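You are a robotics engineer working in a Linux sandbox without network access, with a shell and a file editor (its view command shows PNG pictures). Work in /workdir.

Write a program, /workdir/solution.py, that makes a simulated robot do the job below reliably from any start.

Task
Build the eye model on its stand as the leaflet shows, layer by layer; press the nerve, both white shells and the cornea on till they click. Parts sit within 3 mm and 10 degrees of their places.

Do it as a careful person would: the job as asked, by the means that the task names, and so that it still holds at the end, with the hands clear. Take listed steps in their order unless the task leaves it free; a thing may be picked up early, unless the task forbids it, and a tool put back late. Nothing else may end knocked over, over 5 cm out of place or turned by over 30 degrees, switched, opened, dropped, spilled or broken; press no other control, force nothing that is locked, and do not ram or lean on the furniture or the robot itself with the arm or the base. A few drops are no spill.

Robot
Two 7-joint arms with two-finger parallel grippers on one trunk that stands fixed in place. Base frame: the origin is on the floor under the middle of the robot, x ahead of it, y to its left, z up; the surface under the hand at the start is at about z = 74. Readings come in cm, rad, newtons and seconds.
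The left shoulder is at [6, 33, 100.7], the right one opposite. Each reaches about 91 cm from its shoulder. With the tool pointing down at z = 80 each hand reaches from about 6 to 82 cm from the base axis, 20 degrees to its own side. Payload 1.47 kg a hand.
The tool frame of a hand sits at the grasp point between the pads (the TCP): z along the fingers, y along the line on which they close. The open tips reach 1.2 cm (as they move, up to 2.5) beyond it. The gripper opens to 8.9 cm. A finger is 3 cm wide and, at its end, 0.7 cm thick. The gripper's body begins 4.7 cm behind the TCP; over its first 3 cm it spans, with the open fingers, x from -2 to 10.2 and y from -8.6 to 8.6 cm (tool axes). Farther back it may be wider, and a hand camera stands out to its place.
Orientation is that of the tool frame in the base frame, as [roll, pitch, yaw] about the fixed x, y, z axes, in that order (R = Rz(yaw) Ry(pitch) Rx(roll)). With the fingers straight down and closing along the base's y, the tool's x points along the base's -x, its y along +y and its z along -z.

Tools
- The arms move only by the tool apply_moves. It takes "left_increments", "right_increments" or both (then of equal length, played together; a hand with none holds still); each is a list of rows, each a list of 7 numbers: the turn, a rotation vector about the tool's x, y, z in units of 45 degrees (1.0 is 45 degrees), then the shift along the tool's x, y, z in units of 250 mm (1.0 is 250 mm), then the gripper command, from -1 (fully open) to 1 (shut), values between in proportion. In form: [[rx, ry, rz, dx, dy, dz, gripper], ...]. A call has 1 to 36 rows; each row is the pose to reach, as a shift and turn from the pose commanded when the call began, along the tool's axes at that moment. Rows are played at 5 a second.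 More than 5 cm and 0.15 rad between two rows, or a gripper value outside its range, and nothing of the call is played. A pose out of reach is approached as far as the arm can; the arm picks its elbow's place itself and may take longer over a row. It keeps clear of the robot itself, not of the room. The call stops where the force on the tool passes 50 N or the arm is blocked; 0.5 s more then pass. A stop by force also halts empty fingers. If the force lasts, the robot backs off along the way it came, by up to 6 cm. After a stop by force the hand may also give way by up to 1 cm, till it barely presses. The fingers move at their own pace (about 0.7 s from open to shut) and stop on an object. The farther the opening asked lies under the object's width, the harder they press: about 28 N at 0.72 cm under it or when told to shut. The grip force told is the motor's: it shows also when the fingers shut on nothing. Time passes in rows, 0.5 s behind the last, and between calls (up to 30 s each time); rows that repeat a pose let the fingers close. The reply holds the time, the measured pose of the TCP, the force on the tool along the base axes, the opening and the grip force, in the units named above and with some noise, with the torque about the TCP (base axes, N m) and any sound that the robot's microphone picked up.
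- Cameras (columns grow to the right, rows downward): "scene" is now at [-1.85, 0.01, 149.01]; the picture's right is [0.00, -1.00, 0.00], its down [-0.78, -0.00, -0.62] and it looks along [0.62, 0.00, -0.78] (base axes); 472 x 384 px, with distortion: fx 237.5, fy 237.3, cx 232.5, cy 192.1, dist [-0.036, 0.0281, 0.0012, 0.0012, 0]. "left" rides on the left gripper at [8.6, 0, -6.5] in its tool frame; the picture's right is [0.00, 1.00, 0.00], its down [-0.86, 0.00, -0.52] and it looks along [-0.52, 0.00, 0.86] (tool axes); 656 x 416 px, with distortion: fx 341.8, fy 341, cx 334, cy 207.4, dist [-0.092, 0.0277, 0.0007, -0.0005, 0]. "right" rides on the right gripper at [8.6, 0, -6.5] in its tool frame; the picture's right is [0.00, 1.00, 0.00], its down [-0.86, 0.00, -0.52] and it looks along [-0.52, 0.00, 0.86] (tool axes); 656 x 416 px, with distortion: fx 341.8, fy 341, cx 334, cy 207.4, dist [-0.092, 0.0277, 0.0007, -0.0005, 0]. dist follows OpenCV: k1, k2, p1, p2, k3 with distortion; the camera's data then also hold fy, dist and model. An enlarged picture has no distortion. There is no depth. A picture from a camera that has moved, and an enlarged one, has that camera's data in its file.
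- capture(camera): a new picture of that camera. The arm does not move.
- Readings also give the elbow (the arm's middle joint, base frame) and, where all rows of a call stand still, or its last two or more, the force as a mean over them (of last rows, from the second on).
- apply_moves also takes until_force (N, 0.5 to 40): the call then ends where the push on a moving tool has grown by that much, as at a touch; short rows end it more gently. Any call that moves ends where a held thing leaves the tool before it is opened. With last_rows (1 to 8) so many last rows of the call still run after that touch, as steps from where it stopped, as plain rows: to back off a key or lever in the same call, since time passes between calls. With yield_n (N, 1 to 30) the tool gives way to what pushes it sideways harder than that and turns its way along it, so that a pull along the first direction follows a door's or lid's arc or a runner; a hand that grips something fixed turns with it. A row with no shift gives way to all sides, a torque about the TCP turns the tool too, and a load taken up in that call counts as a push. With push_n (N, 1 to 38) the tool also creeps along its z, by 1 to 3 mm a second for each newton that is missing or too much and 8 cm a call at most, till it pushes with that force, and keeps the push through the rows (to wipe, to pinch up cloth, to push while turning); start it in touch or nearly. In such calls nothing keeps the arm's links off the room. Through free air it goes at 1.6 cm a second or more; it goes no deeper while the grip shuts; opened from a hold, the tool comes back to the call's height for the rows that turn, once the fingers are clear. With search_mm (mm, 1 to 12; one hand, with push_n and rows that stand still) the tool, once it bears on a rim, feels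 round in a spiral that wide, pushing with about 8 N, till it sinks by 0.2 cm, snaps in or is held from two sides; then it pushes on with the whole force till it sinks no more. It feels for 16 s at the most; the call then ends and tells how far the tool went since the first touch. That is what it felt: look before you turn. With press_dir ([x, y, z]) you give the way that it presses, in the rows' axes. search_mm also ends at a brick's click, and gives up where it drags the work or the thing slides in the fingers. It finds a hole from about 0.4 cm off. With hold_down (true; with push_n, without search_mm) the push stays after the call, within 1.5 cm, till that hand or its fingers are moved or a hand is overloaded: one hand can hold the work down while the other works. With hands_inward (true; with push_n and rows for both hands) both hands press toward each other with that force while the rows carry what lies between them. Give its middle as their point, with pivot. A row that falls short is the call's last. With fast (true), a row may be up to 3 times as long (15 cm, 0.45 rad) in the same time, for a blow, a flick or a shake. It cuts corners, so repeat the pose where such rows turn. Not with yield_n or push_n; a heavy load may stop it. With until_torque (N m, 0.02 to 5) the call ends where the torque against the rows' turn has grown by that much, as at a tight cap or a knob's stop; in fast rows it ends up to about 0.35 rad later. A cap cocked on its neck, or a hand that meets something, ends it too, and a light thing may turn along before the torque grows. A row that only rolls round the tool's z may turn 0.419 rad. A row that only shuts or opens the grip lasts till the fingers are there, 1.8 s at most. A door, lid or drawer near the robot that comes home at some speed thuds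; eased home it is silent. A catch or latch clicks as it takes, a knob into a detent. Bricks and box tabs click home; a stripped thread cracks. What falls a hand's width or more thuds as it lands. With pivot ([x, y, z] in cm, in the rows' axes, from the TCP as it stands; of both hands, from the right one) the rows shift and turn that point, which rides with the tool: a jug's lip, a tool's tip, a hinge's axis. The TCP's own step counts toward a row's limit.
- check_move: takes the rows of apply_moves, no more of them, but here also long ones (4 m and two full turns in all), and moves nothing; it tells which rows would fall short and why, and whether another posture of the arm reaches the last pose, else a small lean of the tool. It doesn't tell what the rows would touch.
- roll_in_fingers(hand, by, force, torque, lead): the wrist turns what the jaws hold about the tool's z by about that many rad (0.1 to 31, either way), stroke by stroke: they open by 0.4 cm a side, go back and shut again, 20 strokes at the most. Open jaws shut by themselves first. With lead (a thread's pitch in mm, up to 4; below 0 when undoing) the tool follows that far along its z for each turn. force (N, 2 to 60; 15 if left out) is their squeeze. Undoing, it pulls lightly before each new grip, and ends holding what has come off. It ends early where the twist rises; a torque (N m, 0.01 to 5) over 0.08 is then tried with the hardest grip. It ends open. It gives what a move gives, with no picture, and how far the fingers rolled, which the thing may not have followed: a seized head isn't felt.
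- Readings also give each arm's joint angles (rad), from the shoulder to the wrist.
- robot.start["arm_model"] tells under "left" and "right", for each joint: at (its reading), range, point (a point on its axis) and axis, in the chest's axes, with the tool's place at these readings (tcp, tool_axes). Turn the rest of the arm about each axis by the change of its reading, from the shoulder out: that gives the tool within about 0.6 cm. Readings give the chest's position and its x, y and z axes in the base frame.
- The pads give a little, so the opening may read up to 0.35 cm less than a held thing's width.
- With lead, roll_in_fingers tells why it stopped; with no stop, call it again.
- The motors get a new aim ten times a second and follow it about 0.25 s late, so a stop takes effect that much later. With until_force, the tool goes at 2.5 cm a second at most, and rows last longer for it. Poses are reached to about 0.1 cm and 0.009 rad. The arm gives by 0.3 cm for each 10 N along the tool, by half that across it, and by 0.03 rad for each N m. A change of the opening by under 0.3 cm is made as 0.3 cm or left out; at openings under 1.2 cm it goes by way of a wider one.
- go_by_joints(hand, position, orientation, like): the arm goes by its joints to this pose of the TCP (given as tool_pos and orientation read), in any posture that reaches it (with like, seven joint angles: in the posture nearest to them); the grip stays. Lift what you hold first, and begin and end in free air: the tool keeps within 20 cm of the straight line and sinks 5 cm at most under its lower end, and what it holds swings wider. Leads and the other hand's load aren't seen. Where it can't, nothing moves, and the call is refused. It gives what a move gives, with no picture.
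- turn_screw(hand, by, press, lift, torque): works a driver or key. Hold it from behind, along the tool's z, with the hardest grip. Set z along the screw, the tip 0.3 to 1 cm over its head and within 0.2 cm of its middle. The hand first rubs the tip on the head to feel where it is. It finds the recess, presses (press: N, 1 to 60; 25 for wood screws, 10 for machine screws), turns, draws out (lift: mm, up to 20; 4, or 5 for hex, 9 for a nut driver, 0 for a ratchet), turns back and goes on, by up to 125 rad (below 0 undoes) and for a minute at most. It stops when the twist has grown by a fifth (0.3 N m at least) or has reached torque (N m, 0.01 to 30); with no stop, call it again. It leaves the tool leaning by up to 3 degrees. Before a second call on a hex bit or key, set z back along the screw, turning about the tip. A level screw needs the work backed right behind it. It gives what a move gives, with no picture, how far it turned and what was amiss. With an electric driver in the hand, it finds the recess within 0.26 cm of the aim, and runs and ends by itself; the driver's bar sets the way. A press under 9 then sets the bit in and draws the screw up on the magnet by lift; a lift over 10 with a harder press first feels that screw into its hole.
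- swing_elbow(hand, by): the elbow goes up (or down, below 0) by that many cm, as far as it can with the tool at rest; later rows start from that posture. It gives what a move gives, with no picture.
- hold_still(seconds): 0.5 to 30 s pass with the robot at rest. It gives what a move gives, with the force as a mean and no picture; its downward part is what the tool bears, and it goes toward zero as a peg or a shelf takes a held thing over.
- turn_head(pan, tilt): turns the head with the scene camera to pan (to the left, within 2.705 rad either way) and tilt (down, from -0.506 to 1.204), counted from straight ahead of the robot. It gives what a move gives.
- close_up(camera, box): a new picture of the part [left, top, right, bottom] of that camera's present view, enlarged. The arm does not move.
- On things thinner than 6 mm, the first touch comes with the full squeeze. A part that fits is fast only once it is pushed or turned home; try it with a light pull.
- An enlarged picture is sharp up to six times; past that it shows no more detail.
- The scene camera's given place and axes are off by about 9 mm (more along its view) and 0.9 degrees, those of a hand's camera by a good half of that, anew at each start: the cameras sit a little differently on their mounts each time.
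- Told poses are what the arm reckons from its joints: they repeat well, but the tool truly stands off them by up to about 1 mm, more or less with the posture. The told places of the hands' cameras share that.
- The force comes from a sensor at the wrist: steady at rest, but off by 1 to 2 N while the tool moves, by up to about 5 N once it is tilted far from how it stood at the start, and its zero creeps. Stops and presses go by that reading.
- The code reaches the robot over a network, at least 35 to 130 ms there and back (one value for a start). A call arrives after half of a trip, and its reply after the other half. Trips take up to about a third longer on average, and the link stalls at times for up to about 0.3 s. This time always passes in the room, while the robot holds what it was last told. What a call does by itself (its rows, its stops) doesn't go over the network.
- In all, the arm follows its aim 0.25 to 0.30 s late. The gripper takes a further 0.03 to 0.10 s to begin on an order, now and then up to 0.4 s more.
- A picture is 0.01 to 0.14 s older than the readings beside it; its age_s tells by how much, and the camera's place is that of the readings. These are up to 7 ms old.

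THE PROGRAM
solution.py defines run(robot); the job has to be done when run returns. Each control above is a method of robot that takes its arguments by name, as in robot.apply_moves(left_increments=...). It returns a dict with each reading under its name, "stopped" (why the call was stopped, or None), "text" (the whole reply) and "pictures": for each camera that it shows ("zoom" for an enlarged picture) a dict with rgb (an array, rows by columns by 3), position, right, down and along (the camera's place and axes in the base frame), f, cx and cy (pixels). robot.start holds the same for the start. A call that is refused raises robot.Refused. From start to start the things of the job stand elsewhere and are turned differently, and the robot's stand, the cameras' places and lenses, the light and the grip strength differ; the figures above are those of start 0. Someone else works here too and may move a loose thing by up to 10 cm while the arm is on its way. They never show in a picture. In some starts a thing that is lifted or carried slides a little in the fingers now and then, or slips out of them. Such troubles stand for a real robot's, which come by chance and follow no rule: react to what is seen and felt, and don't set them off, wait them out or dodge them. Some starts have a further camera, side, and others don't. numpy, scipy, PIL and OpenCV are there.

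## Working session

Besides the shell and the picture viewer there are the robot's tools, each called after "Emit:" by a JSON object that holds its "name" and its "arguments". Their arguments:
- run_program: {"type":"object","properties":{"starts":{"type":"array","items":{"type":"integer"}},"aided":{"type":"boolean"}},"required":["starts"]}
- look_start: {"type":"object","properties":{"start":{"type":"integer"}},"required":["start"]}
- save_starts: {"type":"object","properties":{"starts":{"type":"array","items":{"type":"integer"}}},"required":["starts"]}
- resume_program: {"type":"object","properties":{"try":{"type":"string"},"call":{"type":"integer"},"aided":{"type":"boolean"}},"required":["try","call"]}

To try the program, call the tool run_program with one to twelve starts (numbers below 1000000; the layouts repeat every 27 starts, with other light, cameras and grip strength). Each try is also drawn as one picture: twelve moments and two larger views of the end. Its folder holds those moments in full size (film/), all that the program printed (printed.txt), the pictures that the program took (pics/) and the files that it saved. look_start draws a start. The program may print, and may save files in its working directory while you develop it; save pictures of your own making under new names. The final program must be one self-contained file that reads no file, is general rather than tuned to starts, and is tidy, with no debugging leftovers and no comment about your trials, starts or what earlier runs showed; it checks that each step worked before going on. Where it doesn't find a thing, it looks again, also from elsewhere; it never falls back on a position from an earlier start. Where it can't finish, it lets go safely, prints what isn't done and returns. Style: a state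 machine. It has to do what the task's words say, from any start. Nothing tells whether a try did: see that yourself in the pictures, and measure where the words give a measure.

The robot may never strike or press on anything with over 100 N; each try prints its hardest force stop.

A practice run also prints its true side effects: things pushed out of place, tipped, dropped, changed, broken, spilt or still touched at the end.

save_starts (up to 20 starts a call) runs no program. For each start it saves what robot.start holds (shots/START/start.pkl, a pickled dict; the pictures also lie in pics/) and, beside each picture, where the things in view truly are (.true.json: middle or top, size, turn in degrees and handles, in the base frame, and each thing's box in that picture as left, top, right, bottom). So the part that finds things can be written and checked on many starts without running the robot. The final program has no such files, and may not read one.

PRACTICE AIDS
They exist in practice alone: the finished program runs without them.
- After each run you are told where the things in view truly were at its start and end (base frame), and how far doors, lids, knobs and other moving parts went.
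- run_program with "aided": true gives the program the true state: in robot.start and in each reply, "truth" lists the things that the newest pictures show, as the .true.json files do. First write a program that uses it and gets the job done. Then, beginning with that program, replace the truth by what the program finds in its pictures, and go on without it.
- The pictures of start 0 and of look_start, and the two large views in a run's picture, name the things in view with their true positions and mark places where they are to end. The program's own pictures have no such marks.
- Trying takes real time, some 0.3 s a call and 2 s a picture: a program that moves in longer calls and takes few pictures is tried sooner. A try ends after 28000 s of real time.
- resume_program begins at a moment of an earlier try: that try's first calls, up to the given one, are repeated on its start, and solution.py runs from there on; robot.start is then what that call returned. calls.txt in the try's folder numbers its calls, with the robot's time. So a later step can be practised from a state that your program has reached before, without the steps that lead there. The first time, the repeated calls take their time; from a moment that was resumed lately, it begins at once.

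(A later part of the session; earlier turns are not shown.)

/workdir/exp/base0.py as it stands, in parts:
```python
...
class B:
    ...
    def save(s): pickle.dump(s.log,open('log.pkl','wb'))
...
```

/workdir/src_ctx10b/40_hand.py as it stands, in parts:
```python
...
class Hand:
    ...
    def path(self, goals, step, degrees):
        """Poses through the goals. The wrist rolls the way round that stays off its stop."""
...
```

View /tmp/v.png

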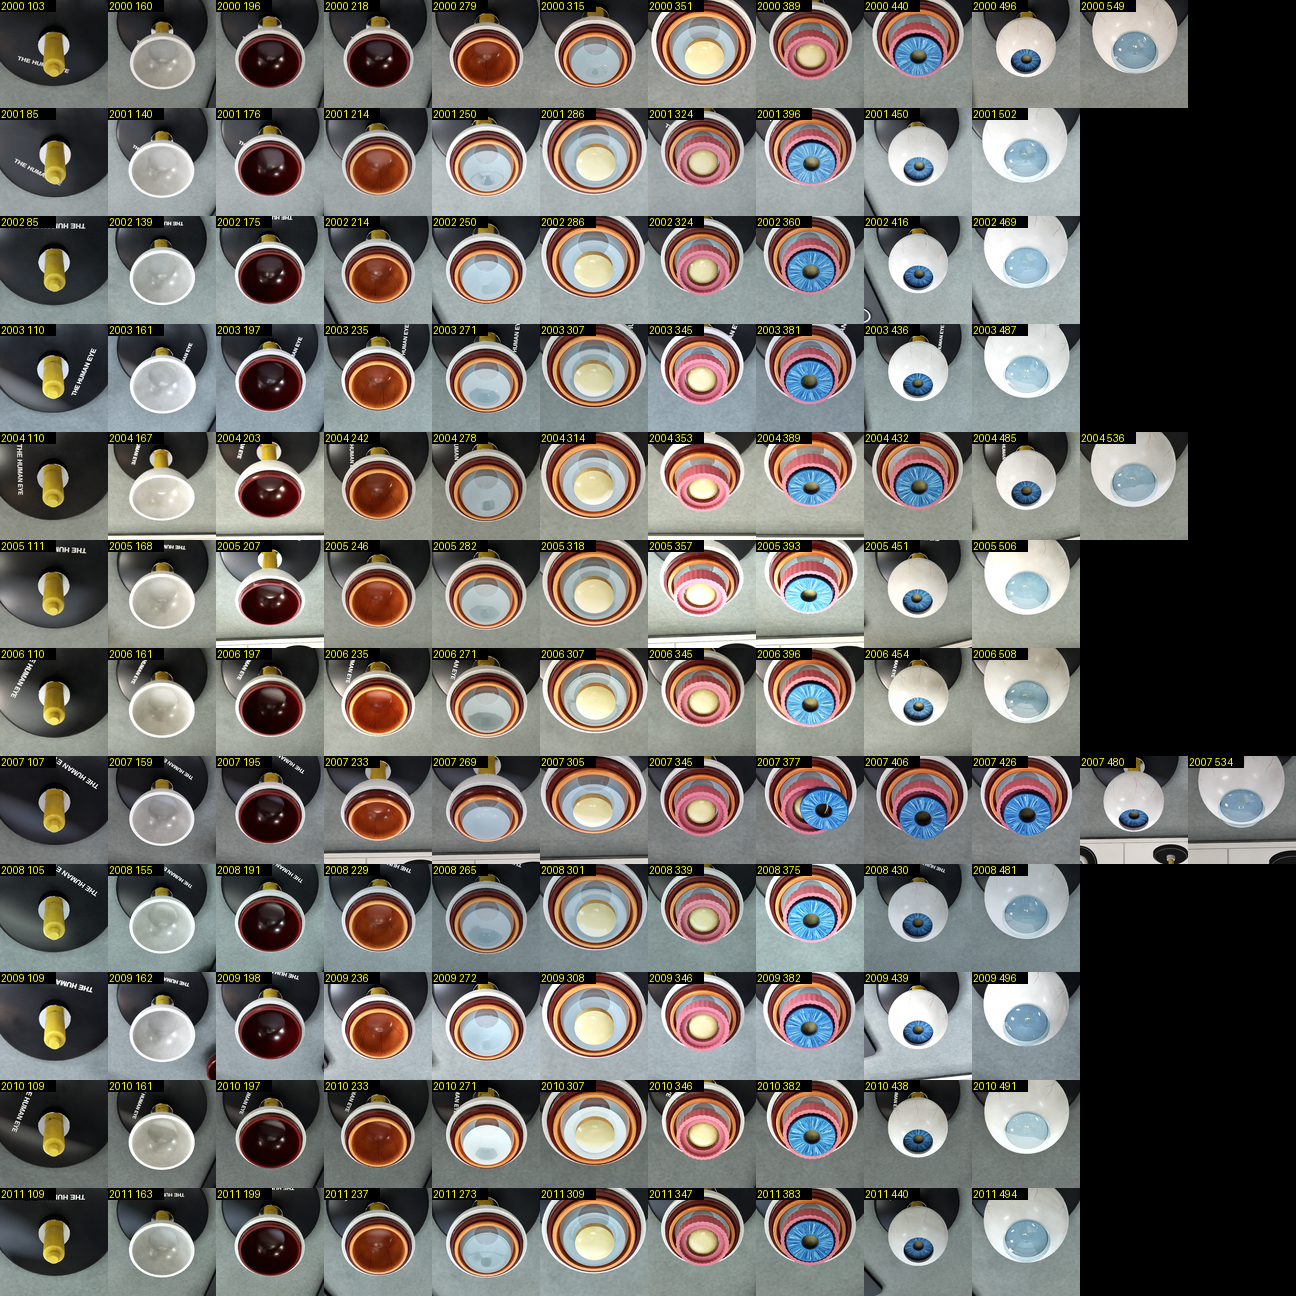

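```bash
cd /workdir && cat > sheet_span.py <<'E'
import sys, glob, os
from PIL import Image, ImageDraw
def pics_by_call(run):
    calls = [l.split() for l in open(f"runs/{run}/calls.txt")]
    takes = [int(c[0]) for c in calls if c[-1] in ("capture", "close_up")]
    fs = [f for f in sorted(glob.glob(f"runs/{run}/pics/*.png"), key=lambda f: int(os.path.basename(f).split('_')[0])) if not os.path.basename(f).startswith("000")]
    return list(zip(takes, fs))
W=H=128; N=11; rows=[]
for a in sys.argv[2:]:
    run,lo,hi=a.split(':'); ps=[(run,c,f) for c,f in pics_by_call(run) if int(lo)<=c<=int(hi)]
    rows+=[ps[i:i+N] for i in range(0,len(ps),N)]
sheet=Image.new("RGB",(N*W,len(rows)*H))
for r,ps in enumerate(rows):
    for k,(run,c,f) in enumerate(ps):
        im=Image.open(f).convert("RGB"); w,h=im.size
        if 'zoom' in f: im=im.crop(((w-h)//2,0,(w+h)//2,h)).resize((W,H),Image.LANCZOS)
        else: im.thumbnail((W,H))
        d=ImageDraw.Draw(im); d.rectangle((0,0,55,11),fill=0); d.text((1,0),f"{run[9:]} {c}",fill=(255,255,0)); sheet.paste(im,(k*W,r*H))
sheet.save(sys.argv[1]); print(sheet.size)
E
python sheet_span.py /tmp/s.png 040_start2000:396:440 040_start2001:330:396 040_start2006:352:396 040_start2007:352:426 040_start2004:396:450 040_start2000:170:279
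```

```text
(1408, 1664)
```

View /tmp/s.png

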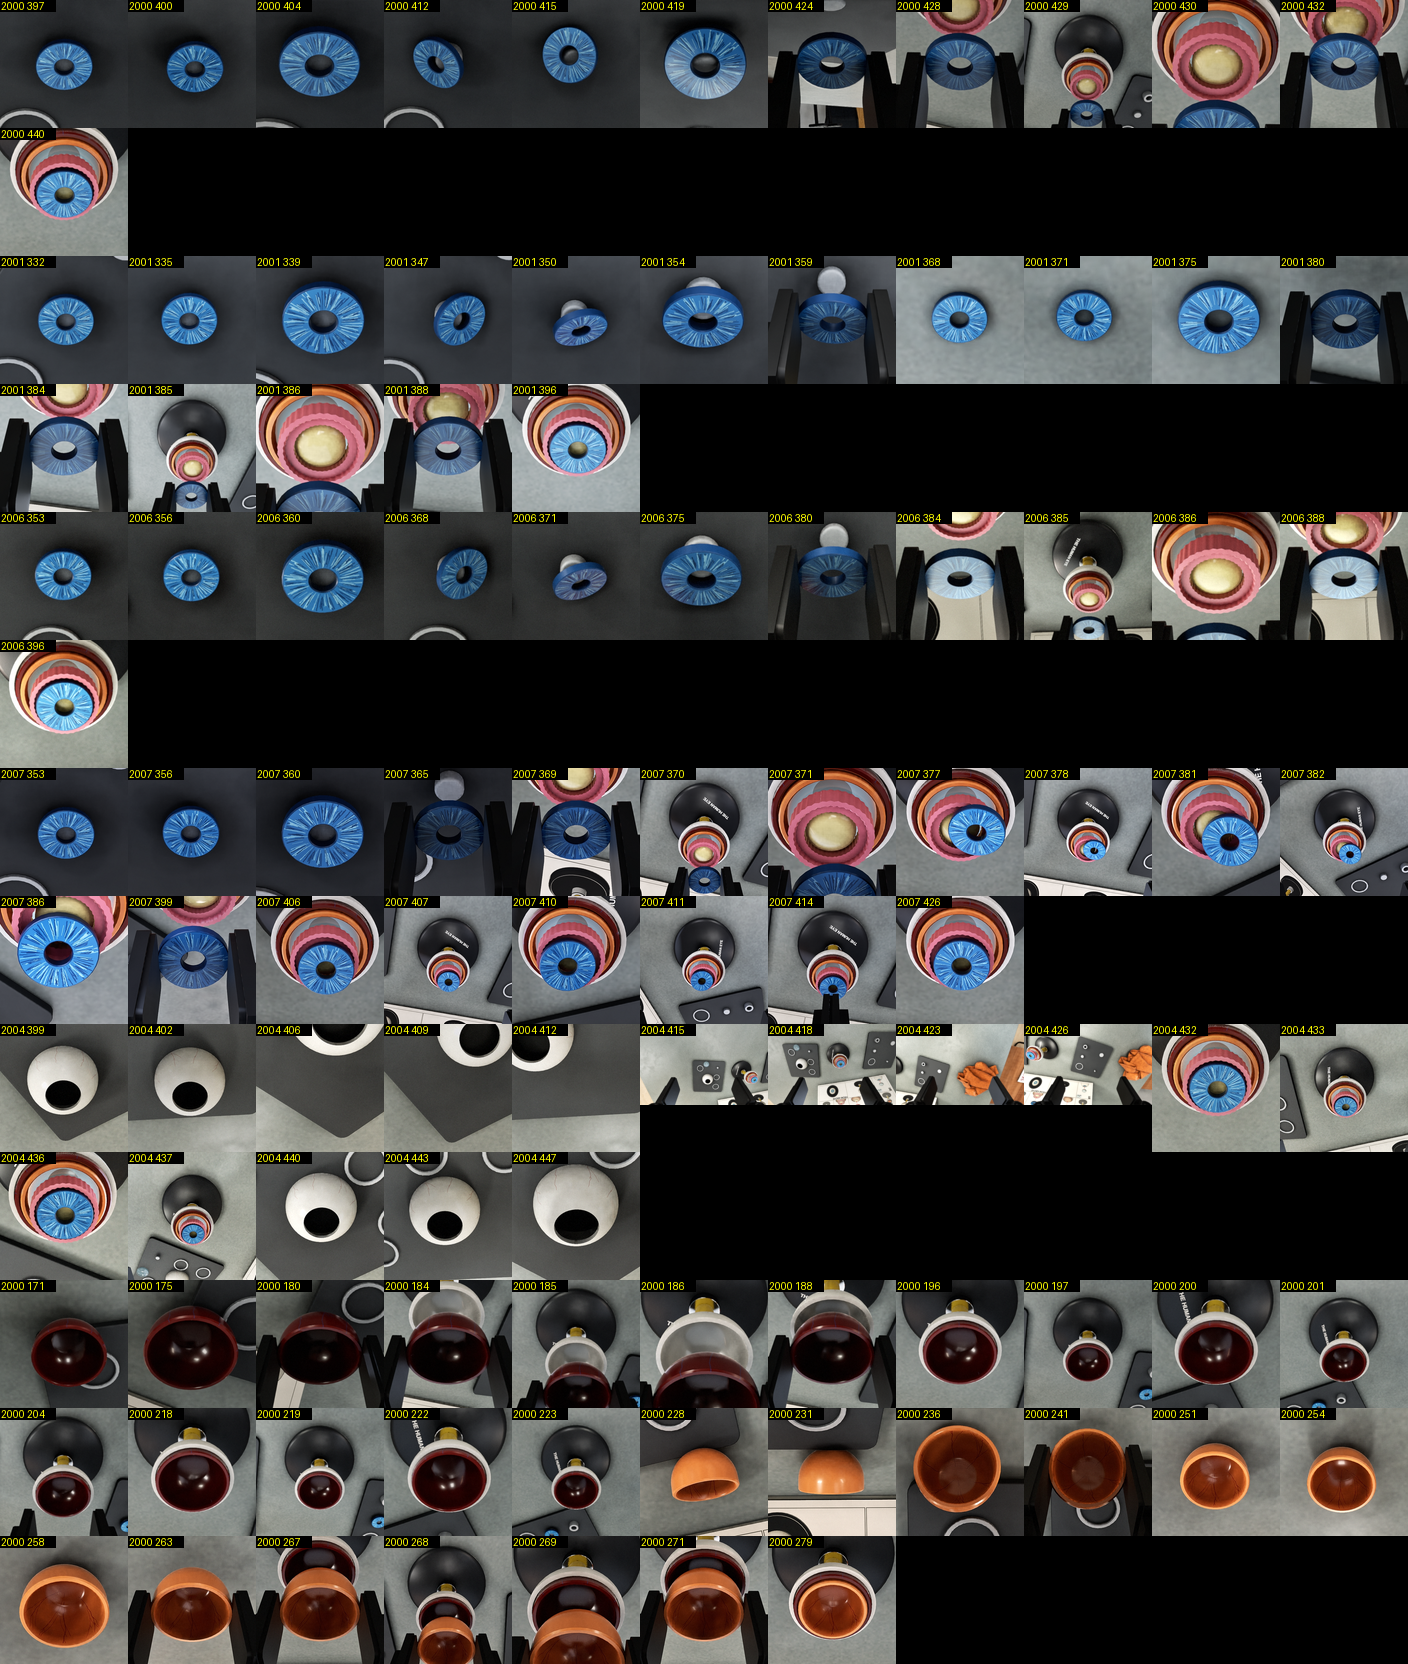

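```bash
cd /workdir && ls && ls src && wc -l src/*.py solution.py && cmp solution.py final_v2.py && echo same
```

```text
M6.pkl
M8.pkl
__pycache__
ba.py
ba2.py
ba3.pkl
ba3.py
build.sh
cache
clicks.py
col.py
dev.py
dev0.py
ed.py
exp
final.py
final_v1.py
final_v2.py
fing.py
fing2.py
flow.sh
gs.py
irisflow.sh
kin.py
m9.pkl
mkfinal.py
mkresume.py
mont.py
mounts5.pkl
pics
pics.py
poses5.pkl
runs
seq.py
sheet_events.py
sheet_last.py
sheet_run.py
sheet_span.py
sheet_verify.py
shots
showlog.py
solution.py
src
src_ctx10a
src_ctx10b
src_ctx3
src_ctx5a
src_ctx6a
src_ctx6b
src_ctx6c
src_ctx7a
src_ctx8a
src_ctx8b
src_ctx8c
start0
sumlog.py
t1.py
t10.py
t11.py
t12.py
t13.py
t14.py
t15.py
t16.py
t17.py
t18.py
t19.py
t2.py
t20.py
t21.py
t22.py
t23.py
t24.py
t25.py
t26.py
t27.py
t28.py
t29.py
t3.py
t30.py
t31.py
t32.py
t33.py
t34.py
t35.py
t36.py
t37.py
t38.py
t39.py
t4.py
t40.py
t41.py
t42.py
t43.py
t44.py
t45.py
t46.py
t47.py
t5.py
t6.py
t7.py
t8.py
t9.py
tr.py
unused.py
v
wide.py
10_geometry.py
20_shapes.py
30_view.py
32_fit.py
34_survey.py
36_scene.py
40_hand.py
50_plan.py
60_job.py
   108 src/10_geometry.py
   187 src/20_shapes.py
   103 src/30_view.py
   257 src/32_fit.py
   163 src/34_survey.py
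   165 src/36_scene.py
   222 src/40_hand.py
   289 src/50_plan.py
   468 src/60_job.py
  1934 solution.py
  3896 total
same
```

```bash
cd /workdir && cat src/5*.py
```

```text
# ---------------------------------------------------------------- planning

STEEPEST = 57.0  # degrees that the tool may lean from straight down to take or to fit a part
HOPELESS = 170.0  # grasps that cost more aren't tried


@functools.lru_cache(None)
def finger_points(opening, margin=0.0):
    """Points on the fingers in the tool frame; a margin makes them wider and thicker, but no longer."""
    x, out, behind = grid(np.linspace(-1, 1, 9), (0, 0.5, 1), (0, 0.5, 1.2, 2.2, 3.2, 4.2, 5.2)).reshape(-1, 3).T
    y = opening / 2 + out * (finger_thickness(behind) + margin)
    finger = np.column_stack([x * (PAD + margin), y, tip_depth(opening) - behind])
    return np.vstack([finger, finger * (1, -1, 1)])


@functools.lru_cache(None)
def body_points(opening):
    """Points on the rest of the hand, which is taken as three boxes: its body, its camera and its wrist."""
    span, faces = max(opening / 2 + 4.2, 6.0), []
    boxes = ((-2, -span, -11), (2, span, -4.7)), ((2, -3, -10), (10.2, 3, -4.7)), ((-4.6, -4.4, -30), (4.4, 4.4, -8.1))
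    for low, high in boxes:
        points = grid(*[np.linspace(a, b, int((b - a) / 1.8) + 2) for a, b in zip(low, high)]).reshape(-1, 3)
        faces.append(points[((points == low) | (points == high)).any(1)])
    return np.vstack(faces)


def hand_room(scene, pose, opening):
    """The room round the hand; its body counts as a centimetre thicker than it is."""
    opening = round(opening, 1)
    return min(scene.room(pose @ finger_points(opening)), scene.room(pose @ body_points(opening)) - 1.0)


def crowding(room, enough=0.8):
    """A cost that grows as the room round the hand shrinks, and steeply once there is none."""
    return 10 * max(enough - room, 0) + 300 * max(0.1 - room, 0)


def body_crowding(scene, pose, opening):
    return crowding(scene.room(pose @ body_points(round(opening, 1))) - 0.5, 1.3)


def strain(hand, pose):
    """A cost for how near the pose is to what the arm can't do."""
    wound, lean = hand.winding(pose)
    spare = hand.spare_reach(pose)
    if spare < 0.6 or not 12 < wound < 348:
        return np.inf
    return (2 * max(3 - spare, 0) + 100 * max(0.35 - hand.wrist_bend(pose), 0)
            + 0.02 * abs(wound - 45) + 0.2 * max(25 - wound, 0) + 0.08 * np.degrees(norm(lean)))


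def cheapest_first(options, extra_cost, limit=70.0):
    """Gives (cost, option) in order of the whole cost. The dear extra cost is worked out only where it can matter."""
    heap = [(cost, k, False) for k, (cost, _) in enumerate(options) if cost < limit]
    heapq.heapify(heap)
    while heap and heap[0][0] < limit:
        cost, k, whole = heapq.heappop(heap)
        if whole:
            yield cost, options[k][1]
        else:
            heapq.heappush(heap, (cost + extra_cost(options[k][1]), k, True))


def approach(pose):
    """The way out of a grasp: upward, between the pads."""
    return square_to(UP, pose.axes[:, 1])


def raised(hand, pose, by):
    """The pose lifted, and drawn in towards the shoulder where the arm would be too short."""
    lifted = pose.shifted(approach(pose) * by)
    return lifted.shifted(unit(level(hand.shoulder - pose.at)) * 1.2 * max(0.8 - hand.spare_reach(lifted), 0))


def lookouts(scene, hand, body, apart_from):
    """Poses, with their costs, from which the hand's camera sees the body, away from the given eyes."""
    options, distance = [], 17 + body.shape.reach
    for yaw, lean in itertools.product(range(0, 360, 15), (0, 12, 24)):
        axes = tool_axes(yaw, lean)
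        pose = Pose(body.centre - axes @ (CAMERA @ (UP * distance)), axes)
        if all(norm(pose @ CAMERA.at - eye) > 0.42 * distance for eye in apart_from):
            options.append((strain(hand, pose), pose))

    def extra_cost(pose):
        hidden = 0 if scene.is_on_model(body) else 1 - share_seen(body, hand.outlook(pose), scene.others(body.name))
        return crowding(hand_room(scene, pose, WIDEST), 2.0) + 30 * max(hidden - 0.1, 0)

    return cheapest_first(options, extra_cost)


def placements(scene, hand, part, held):
    """Poses of the hand, with their costs, that bring what it holds into its seat."""
    tilted, options = swing(FINGERS_DOWN @ held.axis, UP) @ FINGERS_DOWN, []
    for yaw in range(0, 360, 10) if angle(held.axis, -UP) < STEEPEST else ():
        axes = turn(UP, yaw) @ tilted
        pose = Pose(scene.seat(part).centre - axes @ held.centre, axes)
        options.append((strain(hand, pose) + strain(hand, pose.shifted(UP * 3)) / 4, pose))

    def extra_cost(pose):
        height = release_height(scene, part, pose)
        return 8 * height + 150 * max(height - part.drop - 0.1, 0) + body_crowding(scene, pose, part.width)

    return cheapest_first(options, extra_cost)


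def release_height(scene, part, pose):
    """How far over the pose the fingers can open without touching anything."""
    fingers = np.vstack([finger_points(round(part.width + gap, 1)) for gap in (-0.2, 0.5)])
    height = 0.0
    while height < 3:
        missing = 0.05 - scene.room(pose @ fingers + UP * height, part.name)
        if missing <= 0.005:
            break
        height += max(missing, 0.03)
    return height


def viewpoint(scene, hand, part, goal):
    """A pose little over the goal from which the camera sees the model past the held part."""
    def shown(pose):
        view, held = hand.outlook(pose), [pose @ hand.held]
        return min(share_seen(scene.guide(part), view, held), share_seen(scene.model(), view, held), 0.55)

    back = -unit(level(goal.axes[:, 0]))
    poses = [raised(hand, goal.shifted(back * aside), up) for up, aside in ((3.5, 0), (6, 0), (8, 0), (4, 5), (4, 8))]
    return max(poses, key=shown)


def free_places(scene, hand, part):
    """A few places on the bare table, with their costs, where the part can be put down."""
    free = scene.bare.copy()
    for body in scene.others(part.name):
        free &= distances(body.centre) > body.shape.reach
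    costs = (5 * np.maximum(part.shape.reach + 4 - inside(free), 0) + 0.3 * np.abs(distances(hand.shoulder) - 50)
             + 0.15 * distances(hand.pose.at))
    places = []
    for _ in range(4):
        place = vec(*MAP[np.unravel_index(costs.argmin(), costs.shape)], scene.table)
        places.append((costs.min(), place))
        costs[distances(place) < 9] = np.inf
    return places


def unrest(part, tilt):
    """The cost of leaving a part on the table at this tilt. The nerve can only lie."""
    if part is NERVE:
        return 0.5 * abs(tilt - 90)
    return 0.2 * tilt if tilt < part.safe_tilt else 80 + 0.1 * (180 - tilt)


@functools.lru_cache(None)
def hand_depth(lean, width):
    """How high over the table the TCP has to stay at this lean."""
    heights = tool_axes(0, lean)[2]
    return max(0.1 - (finger_points(round(width + 0.3, 1)) @ heights).min(), 0.8 - (body_points(width) @ heights).min())


def lettings(part, held):
    """For each lean of the tool over the table: the cost of letting the part go there, and the TCP's height.
    A thin part that falls on its edge bounces and rolls."""
    for lean in range(-80, 55, 5):
        body = Pose(axes=tool_axes(0, lean)) @ held
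        height = max(hand_depth(lean, part.width), -body.lowest())
        yield unrest(part, body.tilt()) + (20 if part.thin else 5) * (height + body.lowest()), lean, height


def put_downs(scene, hand, part):
    """Poses, with their costs, in which to let the held part go on the table so that it can be taken better."""
    options, places, best = [], free_places(scene, hand, part), sorted(lettings(part, hand.held))[:10]
    for (far, place), (cost, lean, height), yaw in itertools.product(places, best, range(0, 360, 15)):
        axes = tool_axes(yaw, lean)
        pose = Pose(place + UP * height - level(axes @ hand.held.centre), axes)
        options.append((far + cost + strain(hand, pose), pose))

    def extra_cost(pose):
        cost = crowding(scene.room(pose @ finger_points(round(part.width + 0.6, 1))) + 0.1, 0)
        cost += body_crowding(scene, pose, part.width) / 4
        if part is NERVE:
            body = pose @ hand.held
            next_grasp = Pose(body.at_height(part.pinch) + UP * 2.5, tool_axes(heading(body.axis), -50))
            cost += 3 * min(strain(hand, next_grasp) + body_crowding(scene, next_grasp, part.width), 20)
        return cost

    return cheapest_first(options, extra_cost, 200.0)


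def holds(part):
    """Ways to hold a part: the tool's lean from its axis, the height pinched, the bite, and a cost.
    A thin part that lies upside down is reached only at its upper edge, by the corners of the pads."""
    for lean in range(-180, 180, 5):
        if abs(lean) < STEEPEST:
            for bite in part.bites:
                yield lean, part.pinch, bite, (0.15 * abs(lean) if part is not NERVE else 0) + 10 * (part.bites[0] - bite)
        else:
            for bite in (0.55, 0.4, 0.2):
                yield lean, 0.0 if part.thin else part.shape.waist, bite, 12 * (0.55 - bite)


def grasps(scene, hand, part, body):
    """Ways to take the part, as a cost, the hand's pose and its opening, best first. Where the part can't go
    straight onto the model, the cost includes putting it down and taking it anew."""
    options, onward, width, corner, steepest = [], {}, round(part.width, 1), PAD - 0.4, STEEPEST
    if part.thin and body.tilt() > 172:  # it is turned over from a hand that lies as flat as its back allows
        body, corner, steepest = Body(body.name, body.centre, -UP), PAD - 0.1, 72.0
    sunk = np.clip(scene.table - body.lowest(), 0, 0.3)  # an error, in the part's height as likely as in the table's
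    body = body.placed(Pose(UP * sunk))
    spins = frame_on(body.axis, UP if 3 < body.tilt() < 177 else X)
    for spin, (lean, pinch, bite, cost) in itertools.product(range(0, 360, 15), holds(part)):
        axes = spins @ tool_axes(spin, lean)
        if angle(axes[:, 2], -UP) > steepest or abs(axes[2, 1]) > 0.5:
            continue
        for x in {0.0, round(-np.clip(2 * axes[2, 0], -corner, corner), 1)}:
            pose = Pose(body.at_height(pinch) - axes @ vec(x, 0, tip_depth(part.width) - bite), axes)
            relayed = scene.relay_cost * (abs(lean) > STEEPEST)
            options.append((cost + relayed + strain(hand, pose) + abs(x) + 8 * abs(axes[2, 1]), pose))

    def widest(pose):
        """The cost of the best opening to come down with, and that opening."""
        costs = []
        for gap in (1.4, 0.7):
            thin, thick = (scene.room(pose @ finger_points(round(width + gap, 1), margin), part.name) for margin in (0, 0.4))
            costs.append((crowding(thin, 0) + 15 * max(min(thin, 0.1) - thick, 0) + 4 * (1.4 - gap), width + gap))
        return min(costs)

    def extra_cost(pose):
        cost = crowding(scene.room(pose @ finger_points(width), part.name), 0) + body_crowding(scene, pose, width + 1.4)
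        if cost > 100:
            return np.inf
        held = pose.inverse() @ body
        key = (*np.round(held.centre, 2), *np.round(held.axis, 2))
        if key not in onward:
            direct = next(placements(scene, hand, part, held), (np.inf,))[0]
            relayed = scene.relay_cost * (angle(held.axis, -UP) < STEEPEST)
            onward[key] = direct if direct < relayed else relayed + min(lettings(part, held))[0]
        return cost + widest(pose)[0] + onward[key]

    for cost, pose in cheapest_first(options, extra_cost, HOPELESS):
        yield cost, pose.shifted(-UP * sunk / 2), widest(pose)[1]


def grasp_cost(scene, hand, part):
    return next(grasps(scene, hand, part, scene.loose[part.name]), (HOPELESS,))[0]


def blocker(scene, hand, part, cost):
    """The nearest loose part, if this one would be much easier to take without its neighbours."""
    def gap(other):
        return norm(scene.loose[other.name].centre - scene.loose[part.name].centre) - other.shape.radius - part.shape.reach

    near = [other for other in PARTS if other is not part and other.name in scene.loose and gap(other) < 3]
    if cost < 2 * RELAY_COST or not near:
        return None
    cleared = copy.copy(scene)
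    cleared.loose = {name: body for name, body in scene.loose.items() if all(name != other.name for other in near)}
    return min(near, key=gap) if grasp_cost(cleared, hand, part) < cost - RELAY_COST else None


def pressings(scene, hand, part):
    """Poses, with their costs, in which the fingertips lie on the part in its seat."""
    top, options = scene.seat(part).at_height(part.press_at), []
    for yaw, lean in itertools.product(range(0, 360, 15), (0, 5, 10, 15)):
        axes = tool_axes(yaw, lean)
        pose = Pose(top - axes[:, 2] * tip_depth(part.press_opening), axes)
        options.append((strain(hand, pose) + strain(hand, pose.shifted(UP * 3)) / 4 + 2 * lean, pose))
    return cheapest_first(options, lambda pose: body_crowding(scene, pose, part.press_opening))


def routes(scene, hand, goal):
    """Ways to the goal that keep the hand, and what it holds, clear of everything."""
    opening, load = max(hand.opening, hand.asked), hand.held and hand.held.surface()

    def room(pose):
        free = hand_room(scene, pose, opening)
        return min(free, scene.room(pose @ load) + 0.5) if hand.held else free

    def waypoint(pose, height, inward):
        pose = pose.shifted(UP * max(scene.table + height - pose.at[2], 0) + unit(level(hand.shoulder - pose.at)) * inward)
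        return raised(hand, pose, 0)

    enough = min(1.6, room(hand.pose) - 0.15, room(goal) - 0.15)
    ways = [[goal]]
    for inward, height in itertools.product((0, 8, 16), (8, 12, 17, 23, 30)):
        first, last = waypoint(hand.pose, height, inward), waypoint(goal, height, inward)
        ways += [[last, goal], [first, goal], [first, last, goal]]
    for way in ways:
        if all(hand.spare_reach(pose) > 0.1 and room(pose) >= enough for pose in hand.path(way, 2.0, 10.0)):
            yield way
```

```bash
cd /workdir && cat src/60_job.py
```

```text
# ---------------------------------------------------------------- the job

PATIENCE = 10  # how often a state may be entered for one part
FIRMEST = 47.5  # newtons
# Where the left camera surveys the table from (x, y, z, lean); the last ones only when something is missing.
VANTAGES = ((44, 27, 108, -15), (50, 10, 106, -5), (36, 4, 106, -20), (40, 44, 108, -10))


class Job:
    """The state machine. Each state is a method that does one step and returns the next state."""

    def __init__(self, robot):
        self.link, self.scene = Link(robot), Scene()
        self.hands = [Hand(self.link, side) for side in HANDS]
        self.hand = self.hands[0]
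        self.views, self.goal, self.obstacle, self.presses, self.deeper = [], None, None, 0, 0.0
        self.visits, self.turns = collections.Counter(), collections.Counter()

    def run(self):
        state = self.begin
        while state and self.visits[self.scene.done, state.__name__] < PATIENCE:
            self.visits[self.scene.done, state.__name__] += 1
            log('>', state.__name__, self.hand.side)  #dev
            try:
                state = state()
            except Slipped:
                state = self.recover
            except (Stuck, self.link.robot.Refused) as e:
                log('STUCK', repr(e)[:200], self.hand.stopped)  #dev
                state = self.regroup
        self.finish()

    @property
    def part(self):
        return self.obstacle or PARTS[self.scene.done]

    @property
    def other_hand(self):
        return self.hands[self.hand is self.hands[0]]

    def tries(self, state):
        return self.visits[self.scene.done, state.__name__]

    def best_hand(self):
        """The cost and the hand to take the part with: the nearer, unless it keeps failing or has it much harder."""
        scene, centre = self.scene, self.scene.loose[self.part.name].centre

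        def effort(hand):
            return grasp_cost(scene, hand, self.part) + 10 * max(self.turns[scene.done, hand] - 1, 0), hand

        near, far = sorted(self.hands, key=lambda hand: norm(hand.shoulder - centre))
        margin = 3 + 0.6 * (norm(far.shoulder - centre) - norm(near.shoulder - centre))
        first = effort(near)
        second = effort(far) if first[0] > margin else first
        return second if second[0] < first[0] - margin else first

    # ---- moving

    def travel(self, goal, opening=None, hand=None):
        """Takes the hand to the goal by a free way; tells whether there was one."""
        hand = hand or self.hand
        if not hand.held:
            hand.asked = min(WIDEST if opening is None else opening, WIDEST)
        for way in itertools.islice(routes(self.scene, hand, goal), 2):
            if hand.reaches(*way):
                arrived = hand.go(*way)
                if hand.stopped:
                    raise Stuck
                return arrived or hand.go(goal)
            log('no reach', goal.at, len(way), hand.joints)  #dev
        return False

    def park(self, hand, tidy=False):
        """Takes the hand out of the way. There its arm is set straight again if the elbow has wandered."""
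        goal = Pose((38, 45 * hand.sign, 100), tool_axes(50 * hand.sign))
        if not hand.is_at(goal) and not self.travel(goal, hand=hand):
            hand.go(raised(hand, hand.pose, max(self.scene.table + 24 - hand.pose.at[2], 0)))
            tidy = True
        if tidy or abs(hand.joints[2]) > 0.45 or abs(hand.joints[4]) > 1:
            hand.go_by_joints(goal)

    def use(self, hand):
        if hand is not self.hand or abs(hand.joints[2]) > 0.8:
            self.park(self.hand)
        self.hand = hand

    def let_go(self):
        hand = self.hand
        self.scene.loose[self.part.name], hand.held = hand.pose @ hand.held, None
        hand.set_fingers(self.part.width + 0.65)
        hand.withdraw(raised(hand, hand.pose, 4.0))

    def put_down(self):
        hand = self.hand
        for _, pose in itertools.islice(put_downs(self.scene, hand, self.part), 12):
            if hand.reaches(pose) and self.travel(raised(hand, pose, 2.0)):
                hand.go(pose, step=0.25, until_force=4)
                log('put down', _, (hand.pose @ hand.held).centre, (hand.pose @ hand.held).axis, 'drop', (hand.pose @ hand.held).lowest() - self.scene.table, hand.pose.at - pose.at, pose.axes[:, 2], hand.joints)  #dev
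                return self.let_go()
        raise Stuck

    # ---- measuring

    def look_at(self, *bodies):
        """Enlarged pictures from two sides of the first body; a list of them for each body."""
        rounds = []
        for _ in range(2):
            eyes = [views[0].eye for views in rounds]
            poses = lookouts(self.scene, self.hand, bodies[0], eyes)
            if any(self.travel(pose) for _, pose in itertools.islice(poses, 4)):
                rounds.append([self.hand.zoom(body, 1.8) for body in bodies])
        if not rounds:
            raise Stuck
        return [list(views) for views in zip(*rounds)]

    def overview(self, hand):
        """Wide pictures of the hand's side of the table."""
        views, again = [], self.tries(self.survey)
        for x, y, z, lean in VANTAGES[:2 if again < 2 else 4]:
            axes = tool_axes(10 * again * hand.sign, lean)
            if self.travel(Pose(vec(x, y * hand.sign, z) - axes @ CAMERA.at, axes), hand=hand):
                views.append(hand.look())
        self.park(hand)
        if views and hand.camera.white is None:
            calibrate_roughly(hand.camera, views)
            hand.camera.white = table_colour(views, self.scene.table)
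        return views

    def calibrate(self, hand, wide_views):
        """Finds the camera's mount from its pictures of the fingers and the stand, and so the table's height."""
        self.use(hand)
        stand = self.scene.on_stand("stand")
        views, = self.look_at(stand)
        stand = search(stand, views, 1.5, 0)
        if stand.support > 0.5:
            views += [view for view in wide_views if share_in_view(stand, view) > 0.9 and fit(stand, [view]).support > 0.5]
            stand = calibrate(hand.camera, [*wide_views, hand.look()], Body("stand", stand.centre), views)
            self.scene.foot = stand.at_height(0)
            self.scene.table, hand.camera.calibrated = self.scene.foot[2], True
        log('calibrated', hand.camera.mount.at, len(views), error(stand))  #dev

    def measure_held(self):
        """Finds how the part lies in the fingers. It counts as having slid only if the picture clearly says so.
        Its distance from the camera shows poorly, so that is changed only as far as a slide shows sideways too."""
        hand, others = self.hand, self.scene.others()
        view = hand.zoom(hand.pose @ hand.held, 1.0)
        guess = hand.pose @ hand.held
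        still = fit(guess, [view], others, FINE[3:], (0.1, 3))
        found = search(guess, [view], 0.8, 30, others)
        if max(found.support, still.support) < 0.5:
            found = search(guess, [view], 1.2, 100, others)
        if found.support < max(still.support + 0.15, 0.55):
            found = still if still.support > 0.7 else guess
        ray, shift = unit(guess.centre - view.eye), found.centre - guess.centre
        along = shift @ ray
        trusted = max(1.5 * norm(shift - along * ray), abs(along) - 0.45)
        centre = found.centre - ray * (along - np.clip(along, -trusted, trusted))
        hand.held = hand.pose.inverse() @ Body(found.name, centre, found.axis)
        log('held', hand.held.centre, hand.held.axis, 'along', along, found.support, still.support, hand.opening)  #dev

    def measure_seat(self):
        """The part in its seat, centred on its guide as the camera shows that now."""
        scene, hand = self.scene, self.hand
        guide = scene.guide(self.part)
        view = hand.zoom(guide, 0.8)
        found = search(guide, [view], 0.4, 0, [*scene.others(guide.name), hand.pose @ hand.held])
        ray = found.centre - view.eye
        shift = view.eye + ray * (guide.centre - view.eye)[2] / ray[2] - guide.centre
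        log('guide', guide.name, shift, found.centre - guide.centre, found.support)  #dev
        sound = found.support > 0.55 and norm(shift) < 0.3
        return Body(self.part.name, scene.seat(self.part).centre + shift * sound)

    def aim(self, seat):
        """Corrects the goal for how the part lies in the fingers now."""
        held = self.hand.held
        axes = swing(self.goal.axes @ held.axis, UP) @ self.goal.axes
        self.goal = Pose(seat.centre - axes @ held.centre, axes)

    # ---- states: finding

    def begin(self):
        for hand in self.hands:
            hand.go_by_joints(Pose((40, 30 * hand.sign, 103), tool_axes(25 * hand.sign)))
        return self.survey

    def survey(self):
        """Looks over the whole table and finds everything anew."""
        scene = self.scene
        overviews = {hand: self.overview(hand) for hand in (self.hand, self.other_hand)}
        views = [view for own in overviews.values() for view in own]
        if not views or not scene.find_model(views):
            return self.survey
        scene.boards, scene.loose = find_boards(views, scene.table, scene.foot), {}
        scene.chart(views)
        for hand, own in overviews.items():
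            if own and not hand.camera.calibrated:
                self.calibrate(hand, own)
        if not all(hand.camera.calibrated for hand in self.hands):
            return self.survey
        scene.find_parts(views, [part.name for part in PARTS[scene.done:] if not (self.hand.held and part is self.part)])
        scene.chart(views)
        log('boards', *[vec(*pose.at, heading(pose.axes[:, 0])) for pose, _ in scene.boards])  #dev
        return self.carry if self.hand.held else self.review

    def review(self):
        """After trouble, a part that lies loose on top of the model has to pass again."""
        scene, self.obstacle = self.scene, None
        body = scene.loose.get(self.part.name)
        if body is None or scene.is_on_model(body) or PARTS[scene.done - 1].clicks:
            return self.choose
        scene.done -= 1
        return self.verify

    def choose(self):
        """Turns to the next part, or first to a neighbour that leaves the fingers no room beside it."""
        scene, self.obstacle = self.scene, None
        if scene.done == len(PARTS):
            return None
        if self.part.name not in scene.loose:
            return self.survey
        cost, hand = self.best_hand()
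        self.obstacle = blocker(scene, hand, self.part, cost)
        self.use(self.best_hand()[1] if self.obstacle else hand)
        self.turns[scene.done, self.hand] += 1
        log('chosen', self.part.name, cost)  #dev
        return self.inspect

    def inspect(self):
        """Measures the part from close by."""
        scene, guess = self.scene, self.scene.loose[self.part.name]
        self.views, = self.look_at(guess)
        others = scene.others(guess.name)
        body = search(Body(guess.name, guess.centre) if guess.name in REVERSIBLE else guess, self.views, 1.5, 180, others)
        if norm(body.centre - guess.centre) > 1 or body.support < 0.7:
            body = max(body, search(Body(body.name, body.centre), self.views, 1.5, 180, others), key=lambda one: one.merit)
        body = right_way_up(body, self.views, others)
        log('inspect', body.name, body.axis, body.support, scene.credit(body, self.views), error(body))  #dev
        twin = Body("front shell", body.centre)
        mistaken = body.name == "back shell" and search(twin, self.views, 1.5, 180).merit > body.merit
        if mistaken or body.support < 0.5 or scene.credit(body, self.views) < 0.25:
            scene.doubts.append(guess)
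            return self.survey
        scene.loose[body.name] = body
        return self.verify if norm(body.centre - scene.seat(self.part).centre) < 0.5 else self.pick

    # ---- states: taking

    def pick(self):
        """Takes the part, after a last look that it still lies there. From the model it is drawn with a light pull."""
        part, scene, hand = self.part, self.scene, self.hand
        body = scene.loose[part.name]
        for _, pose, opening in itertools.islice(grasps(scene, hand, part, body), 12):
            hover = raised(hand, pose, 3.5)
            if hand.reaches(hover, pose) and self.travel(hover, opening + 1):
                break
        else:
            raise Stuck
        log('grasp', _, (pose.inverse() @ body).centre, (pose.inverse() @ body).axis, pose.axes[:, 2], hand.winding(pose)[0], opening, hand.joints)  #dev
        view, others = hand.zoom(body, 0.8), scene.others(body.name)
        still = fit(body, [view], others, slack=(0.15, 3))
        log('still', still.centre - body.centre, still.support)  #dev
        aside = norm(np.cross(still.centre - body.centre, unit(body.centre - view.eye)))
        if still.support < 0.6 * body.support or aside > 0.3:
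            return self.inspect
        now = fit(body, [*self.views, view], others, slack=(0.3, 5))
        pose, hand.asked = pose.shifted(now.centre - body.centre), opening
        hand.go(raised(hand, pose, 1.5))
        rest = hand.force
        if part.thin and abs(now.axis[2]) > 0.98 and now.lowest() < scene.table + BOARD[2] + 0.4:
            # Flat on the table or a board, it gives the pads enough rim only if the fingertips come right down.
            hand.go(pose.shifted(-UP * 0.7), step=0.15, until_force=4)
            if hand.stopped:
                now = now.placed(Pose(UP * ((hand.pose @ finger_points(part.width))[:, 2].min() - now.lowest())))
        else:
            hand.go(pose.shifted(-UP * self.deeper), step=0.3, until_force=6)
        hand.set_fingers(part.width - 1.0)
        log('shut', hand.pose.at - pose.at, hand.opening, hand._read('finger_force'), hand.force - rest)  #dev
        excess = hand.opening - part.width + 0.1
        if abs(excess) > 0.5:
            self.deeper = np.clip(self.deeper + (0.15 if excess < 0 else -0.1), -0.2, 0.3)
            hand.set_fingers(opening)
            hand.withdraw(hover)
            return self.inspect
        hand.held = hand.pose.inverse() @ now
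        del scene.loose[part.name]
        if scene.is_on_model(body) and hand.meets_a_hold(rest):
            self.link.clicked = part.clicks
            self.let_go()
            return self.verify
        hand.go(raised(hand, pose, 2.5), step=1.5)
        return self.carry

    def carry(self):
        """Brings the part over the model, if it is held well enough for that."""
        part, scene, hand = self.part, self.scene, self.hand
        self.measure_held()
        for cost, self.goal in itertools.islice(placements(scene, hand, part, hand.held), 0 if self.obstacle else 8):
            affordable = cost < scene.relay_cost + 5 * self.tries(self.carry)
            if affordable and hand.reaches(self.goal) and self.travel(viewpoint(scene, hand, part, self.goal)):
                log('place', cost, release_height(scene, part, self.goal), self.goal.axes[:, 2], hand.winding(self.goal)[0], hand.pose.at - self.goal.at, hand.joints)  #dev
                return self.align
        return self.relay

    def relay(self):
        """Puts the part on the table, turned so that it can be taken better."""
        self.put_down()
        self.scene.relay_cost += 0 if self.obstacle else 8
        return self.choose

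    # ---- states: placing

    def align(self):
        """Centres the part over its seat, measuring both the model and the part in the fingers."""
        part, scene, hand = self.part, self.scene, self.hand
        self.measure_held()
        if not scene.track_model([hand.zoom(scene.model(), 0.5)], [hand.pose @ hand.held]):
            return self.relocate
        seat = self.measure_seat()
        self.aim(seat)
        if norm(level(hand.pose.at - self.goal.at)) > 1:
            hand.go(raised(hand, self.goal, 3.5))
            self.measure_held()
            self.aim(seat)
        hand.go(self.goal.shifted(UP * (1.7 + release_height(scene, part, self.goal))), step=1.0, until_force=8)
        self.measure_held()
        self.aim(seat)
        height = release_height(scene, part, self.goal)
        self.goal = self.goal.shifted(UP * height)
        if height > part.drop + 0.3 * self.tries(self.align) or not hand.go(self.goal.shifted(UP * 1.3), step=1.0):
            log('replan', height)  #dev
            hand.go(raised(hand, hand.pose, 3.0))
            return self.carry
        return self.lower

    def relocate(self):
        """Looks round for a model that isn't where it was. If it stays unseen, the part is put down before a new survey."""
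        scene, hand, views = self.scene, self.hand, []
        start, back = hand.pose, -unit(level(hand.pose.axes[:, 0]))
        for aside in (7, -5):
            pose = raised(hand, start.shifted(back * aside), 4.0)
            if hand.reaches(pose) and self.travel(pose):
                views.append(hand.look())
        if views and self.tries(self.relocate) < 3 and scene.find_model(views):
            return self.carry
        scene.shun(scene.model(), 10)
        self.put_down()
        return self.survey

    def lower(self):
        """Lowers the part into its seat. One that clicks is steered home by its chamfers, or feels for its hole."""
        part, hand = self.part, self.hand
        rest, self.link.clicked, self.presses = hand.force, False, 0
        aimed = (self.goal @ hand.held).centre[2]

        def too_high():
            return (hand.pose @ hand.held).centre[2] - aimed

        if hand.go(self.goal.shifted(UP * 0.6), step=0.2, until_force=5):
            hand.go(self.goal, step=0.15, until_force=5)
        log('lowered', hand.pose.at - self.goal.at, hand.force - rest, bool(hand.stopped))  #dev
        if too_high() > 0.3:
            self.measure_held()
        if part.clicks or too_high() > 0.25:
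            hand.bear_down(12 if part.clicks else 4, rest, too_high() + 0.25)
        if too_high() > 0.45:
            hand.feel_for_hole()
            log('felt', hand.pose.at - self.goal.at, hand.force - rest)  #dev
            hand.bear_down(0, rest, 0)
        if too_high() > 0.45 and self.tries(self.lower) < 3:
            hand.withdraw(raised(hand, self.goal, 3.5))
            return self.carry
        log('seated', hand.pose.at - self.goal.at, too_high(), self.link.clicked)  #dev
        state = self.press if part.clicks and not self.link.clicked and too_high() < 0.45 else self.verify
        self.let_go()
        return state

    def verify(self):
        """Looks at how the part sits. It is then passed, pressed or taken off again."""
        part, scene = self.part, self.scene
        self.views, model_views = self.look_at(scene.seat(part), scene.model())
        if not scene.track_model(model_views, [scene.seat(part)]):
            return self.survey
        seat, others = scene.seat(part), scene.others(part.name)
        body = scene.loose[part.name] = search(seat, self.views, 0.8, 30, others)
        credit = scene.credit(body, self.views)
        log('verify', body.name, body.centre - seat.centre, body.tilt(), body.support, credit, error(body))  #dev
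        if self.link.clicked and part.clicks and norm(body.centre - seat.centre) < 0.8:
            return self.accept
        if credit < 0.55:
            askew = search(seat, self.views, 2.0, 180, others)
            if scene.credit(askew, self.views) > credit + 0.12:
                body = scene.loose[part.name] = askew
            log('askew', askew.centre - seat.centre, askew.tilt(), scene.credit(askew, self.views))  #dev
        if scene.credit(body, self.views) < 0.3:
            return self.survey
        if part.name == "iris":
            body = scene.loose[part.name] = streaked_side_up(body, self.views, others)
        misfit = max(norm(body.centre - seat.centre) / 0.3, body.tilt() / 10)
        if not part.clicks and misfit < (1.1 if self.presses else 0.8):
            return self.accept
        return self.press if misfit < 3 and self.presses < 2 else self.pick

    def press(self):
        """Presses a part on till it clicks, or settles one that only lies in place with a light push."""
        part, scene = self.part, self.scene
        costs = {hand: next(pressings(scene, hand, part), (np.inf,))[0] + 6 * (hand is not self.hand) for hand in self.hands}
        self.use(min(costs, key=costs.get))
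        hand, floor = self.hand, scene.seat(part).at_height(part.press_at)[2]
        clear = max(scene.seat(part).at_height(part.shape.height)[2] - floor, 0) + 3.0
        for _, pose in itertools.islice(pressings(scene, hand, part), 6):
            if self.travel(raised(hand, pose, clear), part.press_opening):
                break
        else:
            raise Stuck
        foot = scene.foot
        if not scene.track_model([hand.zoom(scene.model(), 0.5)], [scene.seat(part)]):
            return self.verify
        pose = pose.shifted(scene.foot - foot)
        hand.go(pose.shifted(UP * 1.3), step=1.5)
        rest, self.presses = hand.force, self.presses + 1
        hand.go(pose.shifted(-UP * 0.2), step=0.2, until_force=3)
        log('touch', hand.pose.at - pose.at, pose.axes[:, 2])  #dev
        too_high = hand.pose.at[2] - pose.at[2]
        hand.bear_down(FIRMEST if part.clicks and too_high < 0.6 else 6, rest, too_high + 0.6)
        log('pressed', hand.pose.at - pose.at, self.link.clicked)  #dev
        hand.withdraw(raised(hand, pose, clear))
        return self.verify

    def accept(self):
        del self.scene.loose[self.part.name]
        self.scene.done, self.scene.relay_cost = self.scene.done + 1, RELAY_COST
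        self.link.clicked, self.presses, self.deeper = False, 0, 0.0
        return self.choose

    # ---- states: trouble

    def recover(self):
        """After a slip the part is looked for on the model if it fell over that, else all over the table."""
        hand = self.hand
        lost, hand.held = hand.pose @ hand.held, None
        log('SLIPPED', lost.centre, hand.opening)  #dev
        hand.withdraw(raised(hand, hand.pose, 3.0))
        return self.verify if self.scene.is_on_model(lost) and not self.obstacle else self.survey

    def regroup(self):
        """Lifts the hand clear, sets its arm straight and looks anew, less sure of where the part lies."""
        if self.part.name in self.scene.loose:
            self.scene.doubts.append(self.scene.loose[self.part.name])
        self.turns[self.scene.done, self.hand] += 2
        self.hand.withdraw(raised(self.hand, self.hand.pose, 3.0))
        self.park(self.hand, tidy=True)
        return self.survey

    def finish(self):
        """Puts down what is still held, clears the hands and tells what isn't done."""
        faults = [f"the {part.name} isn't in place" for part in PARTS[self.scene.done:]]
        for self.hand in (self.hand, self.other_hand):
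            try:
                if self.hand.held:
                    self.put_down()
                self.park(self.hand)
            except (Slipped, Stuck, self.link.robot.Refused):
                faults.append(f"the {self.hand.side} hand couldn't be cleared")
        print("Not done: " + "; ".join(faults) + "." if faults else "The eye model is built.")


def run(robot):
    Job(robot).run()
```

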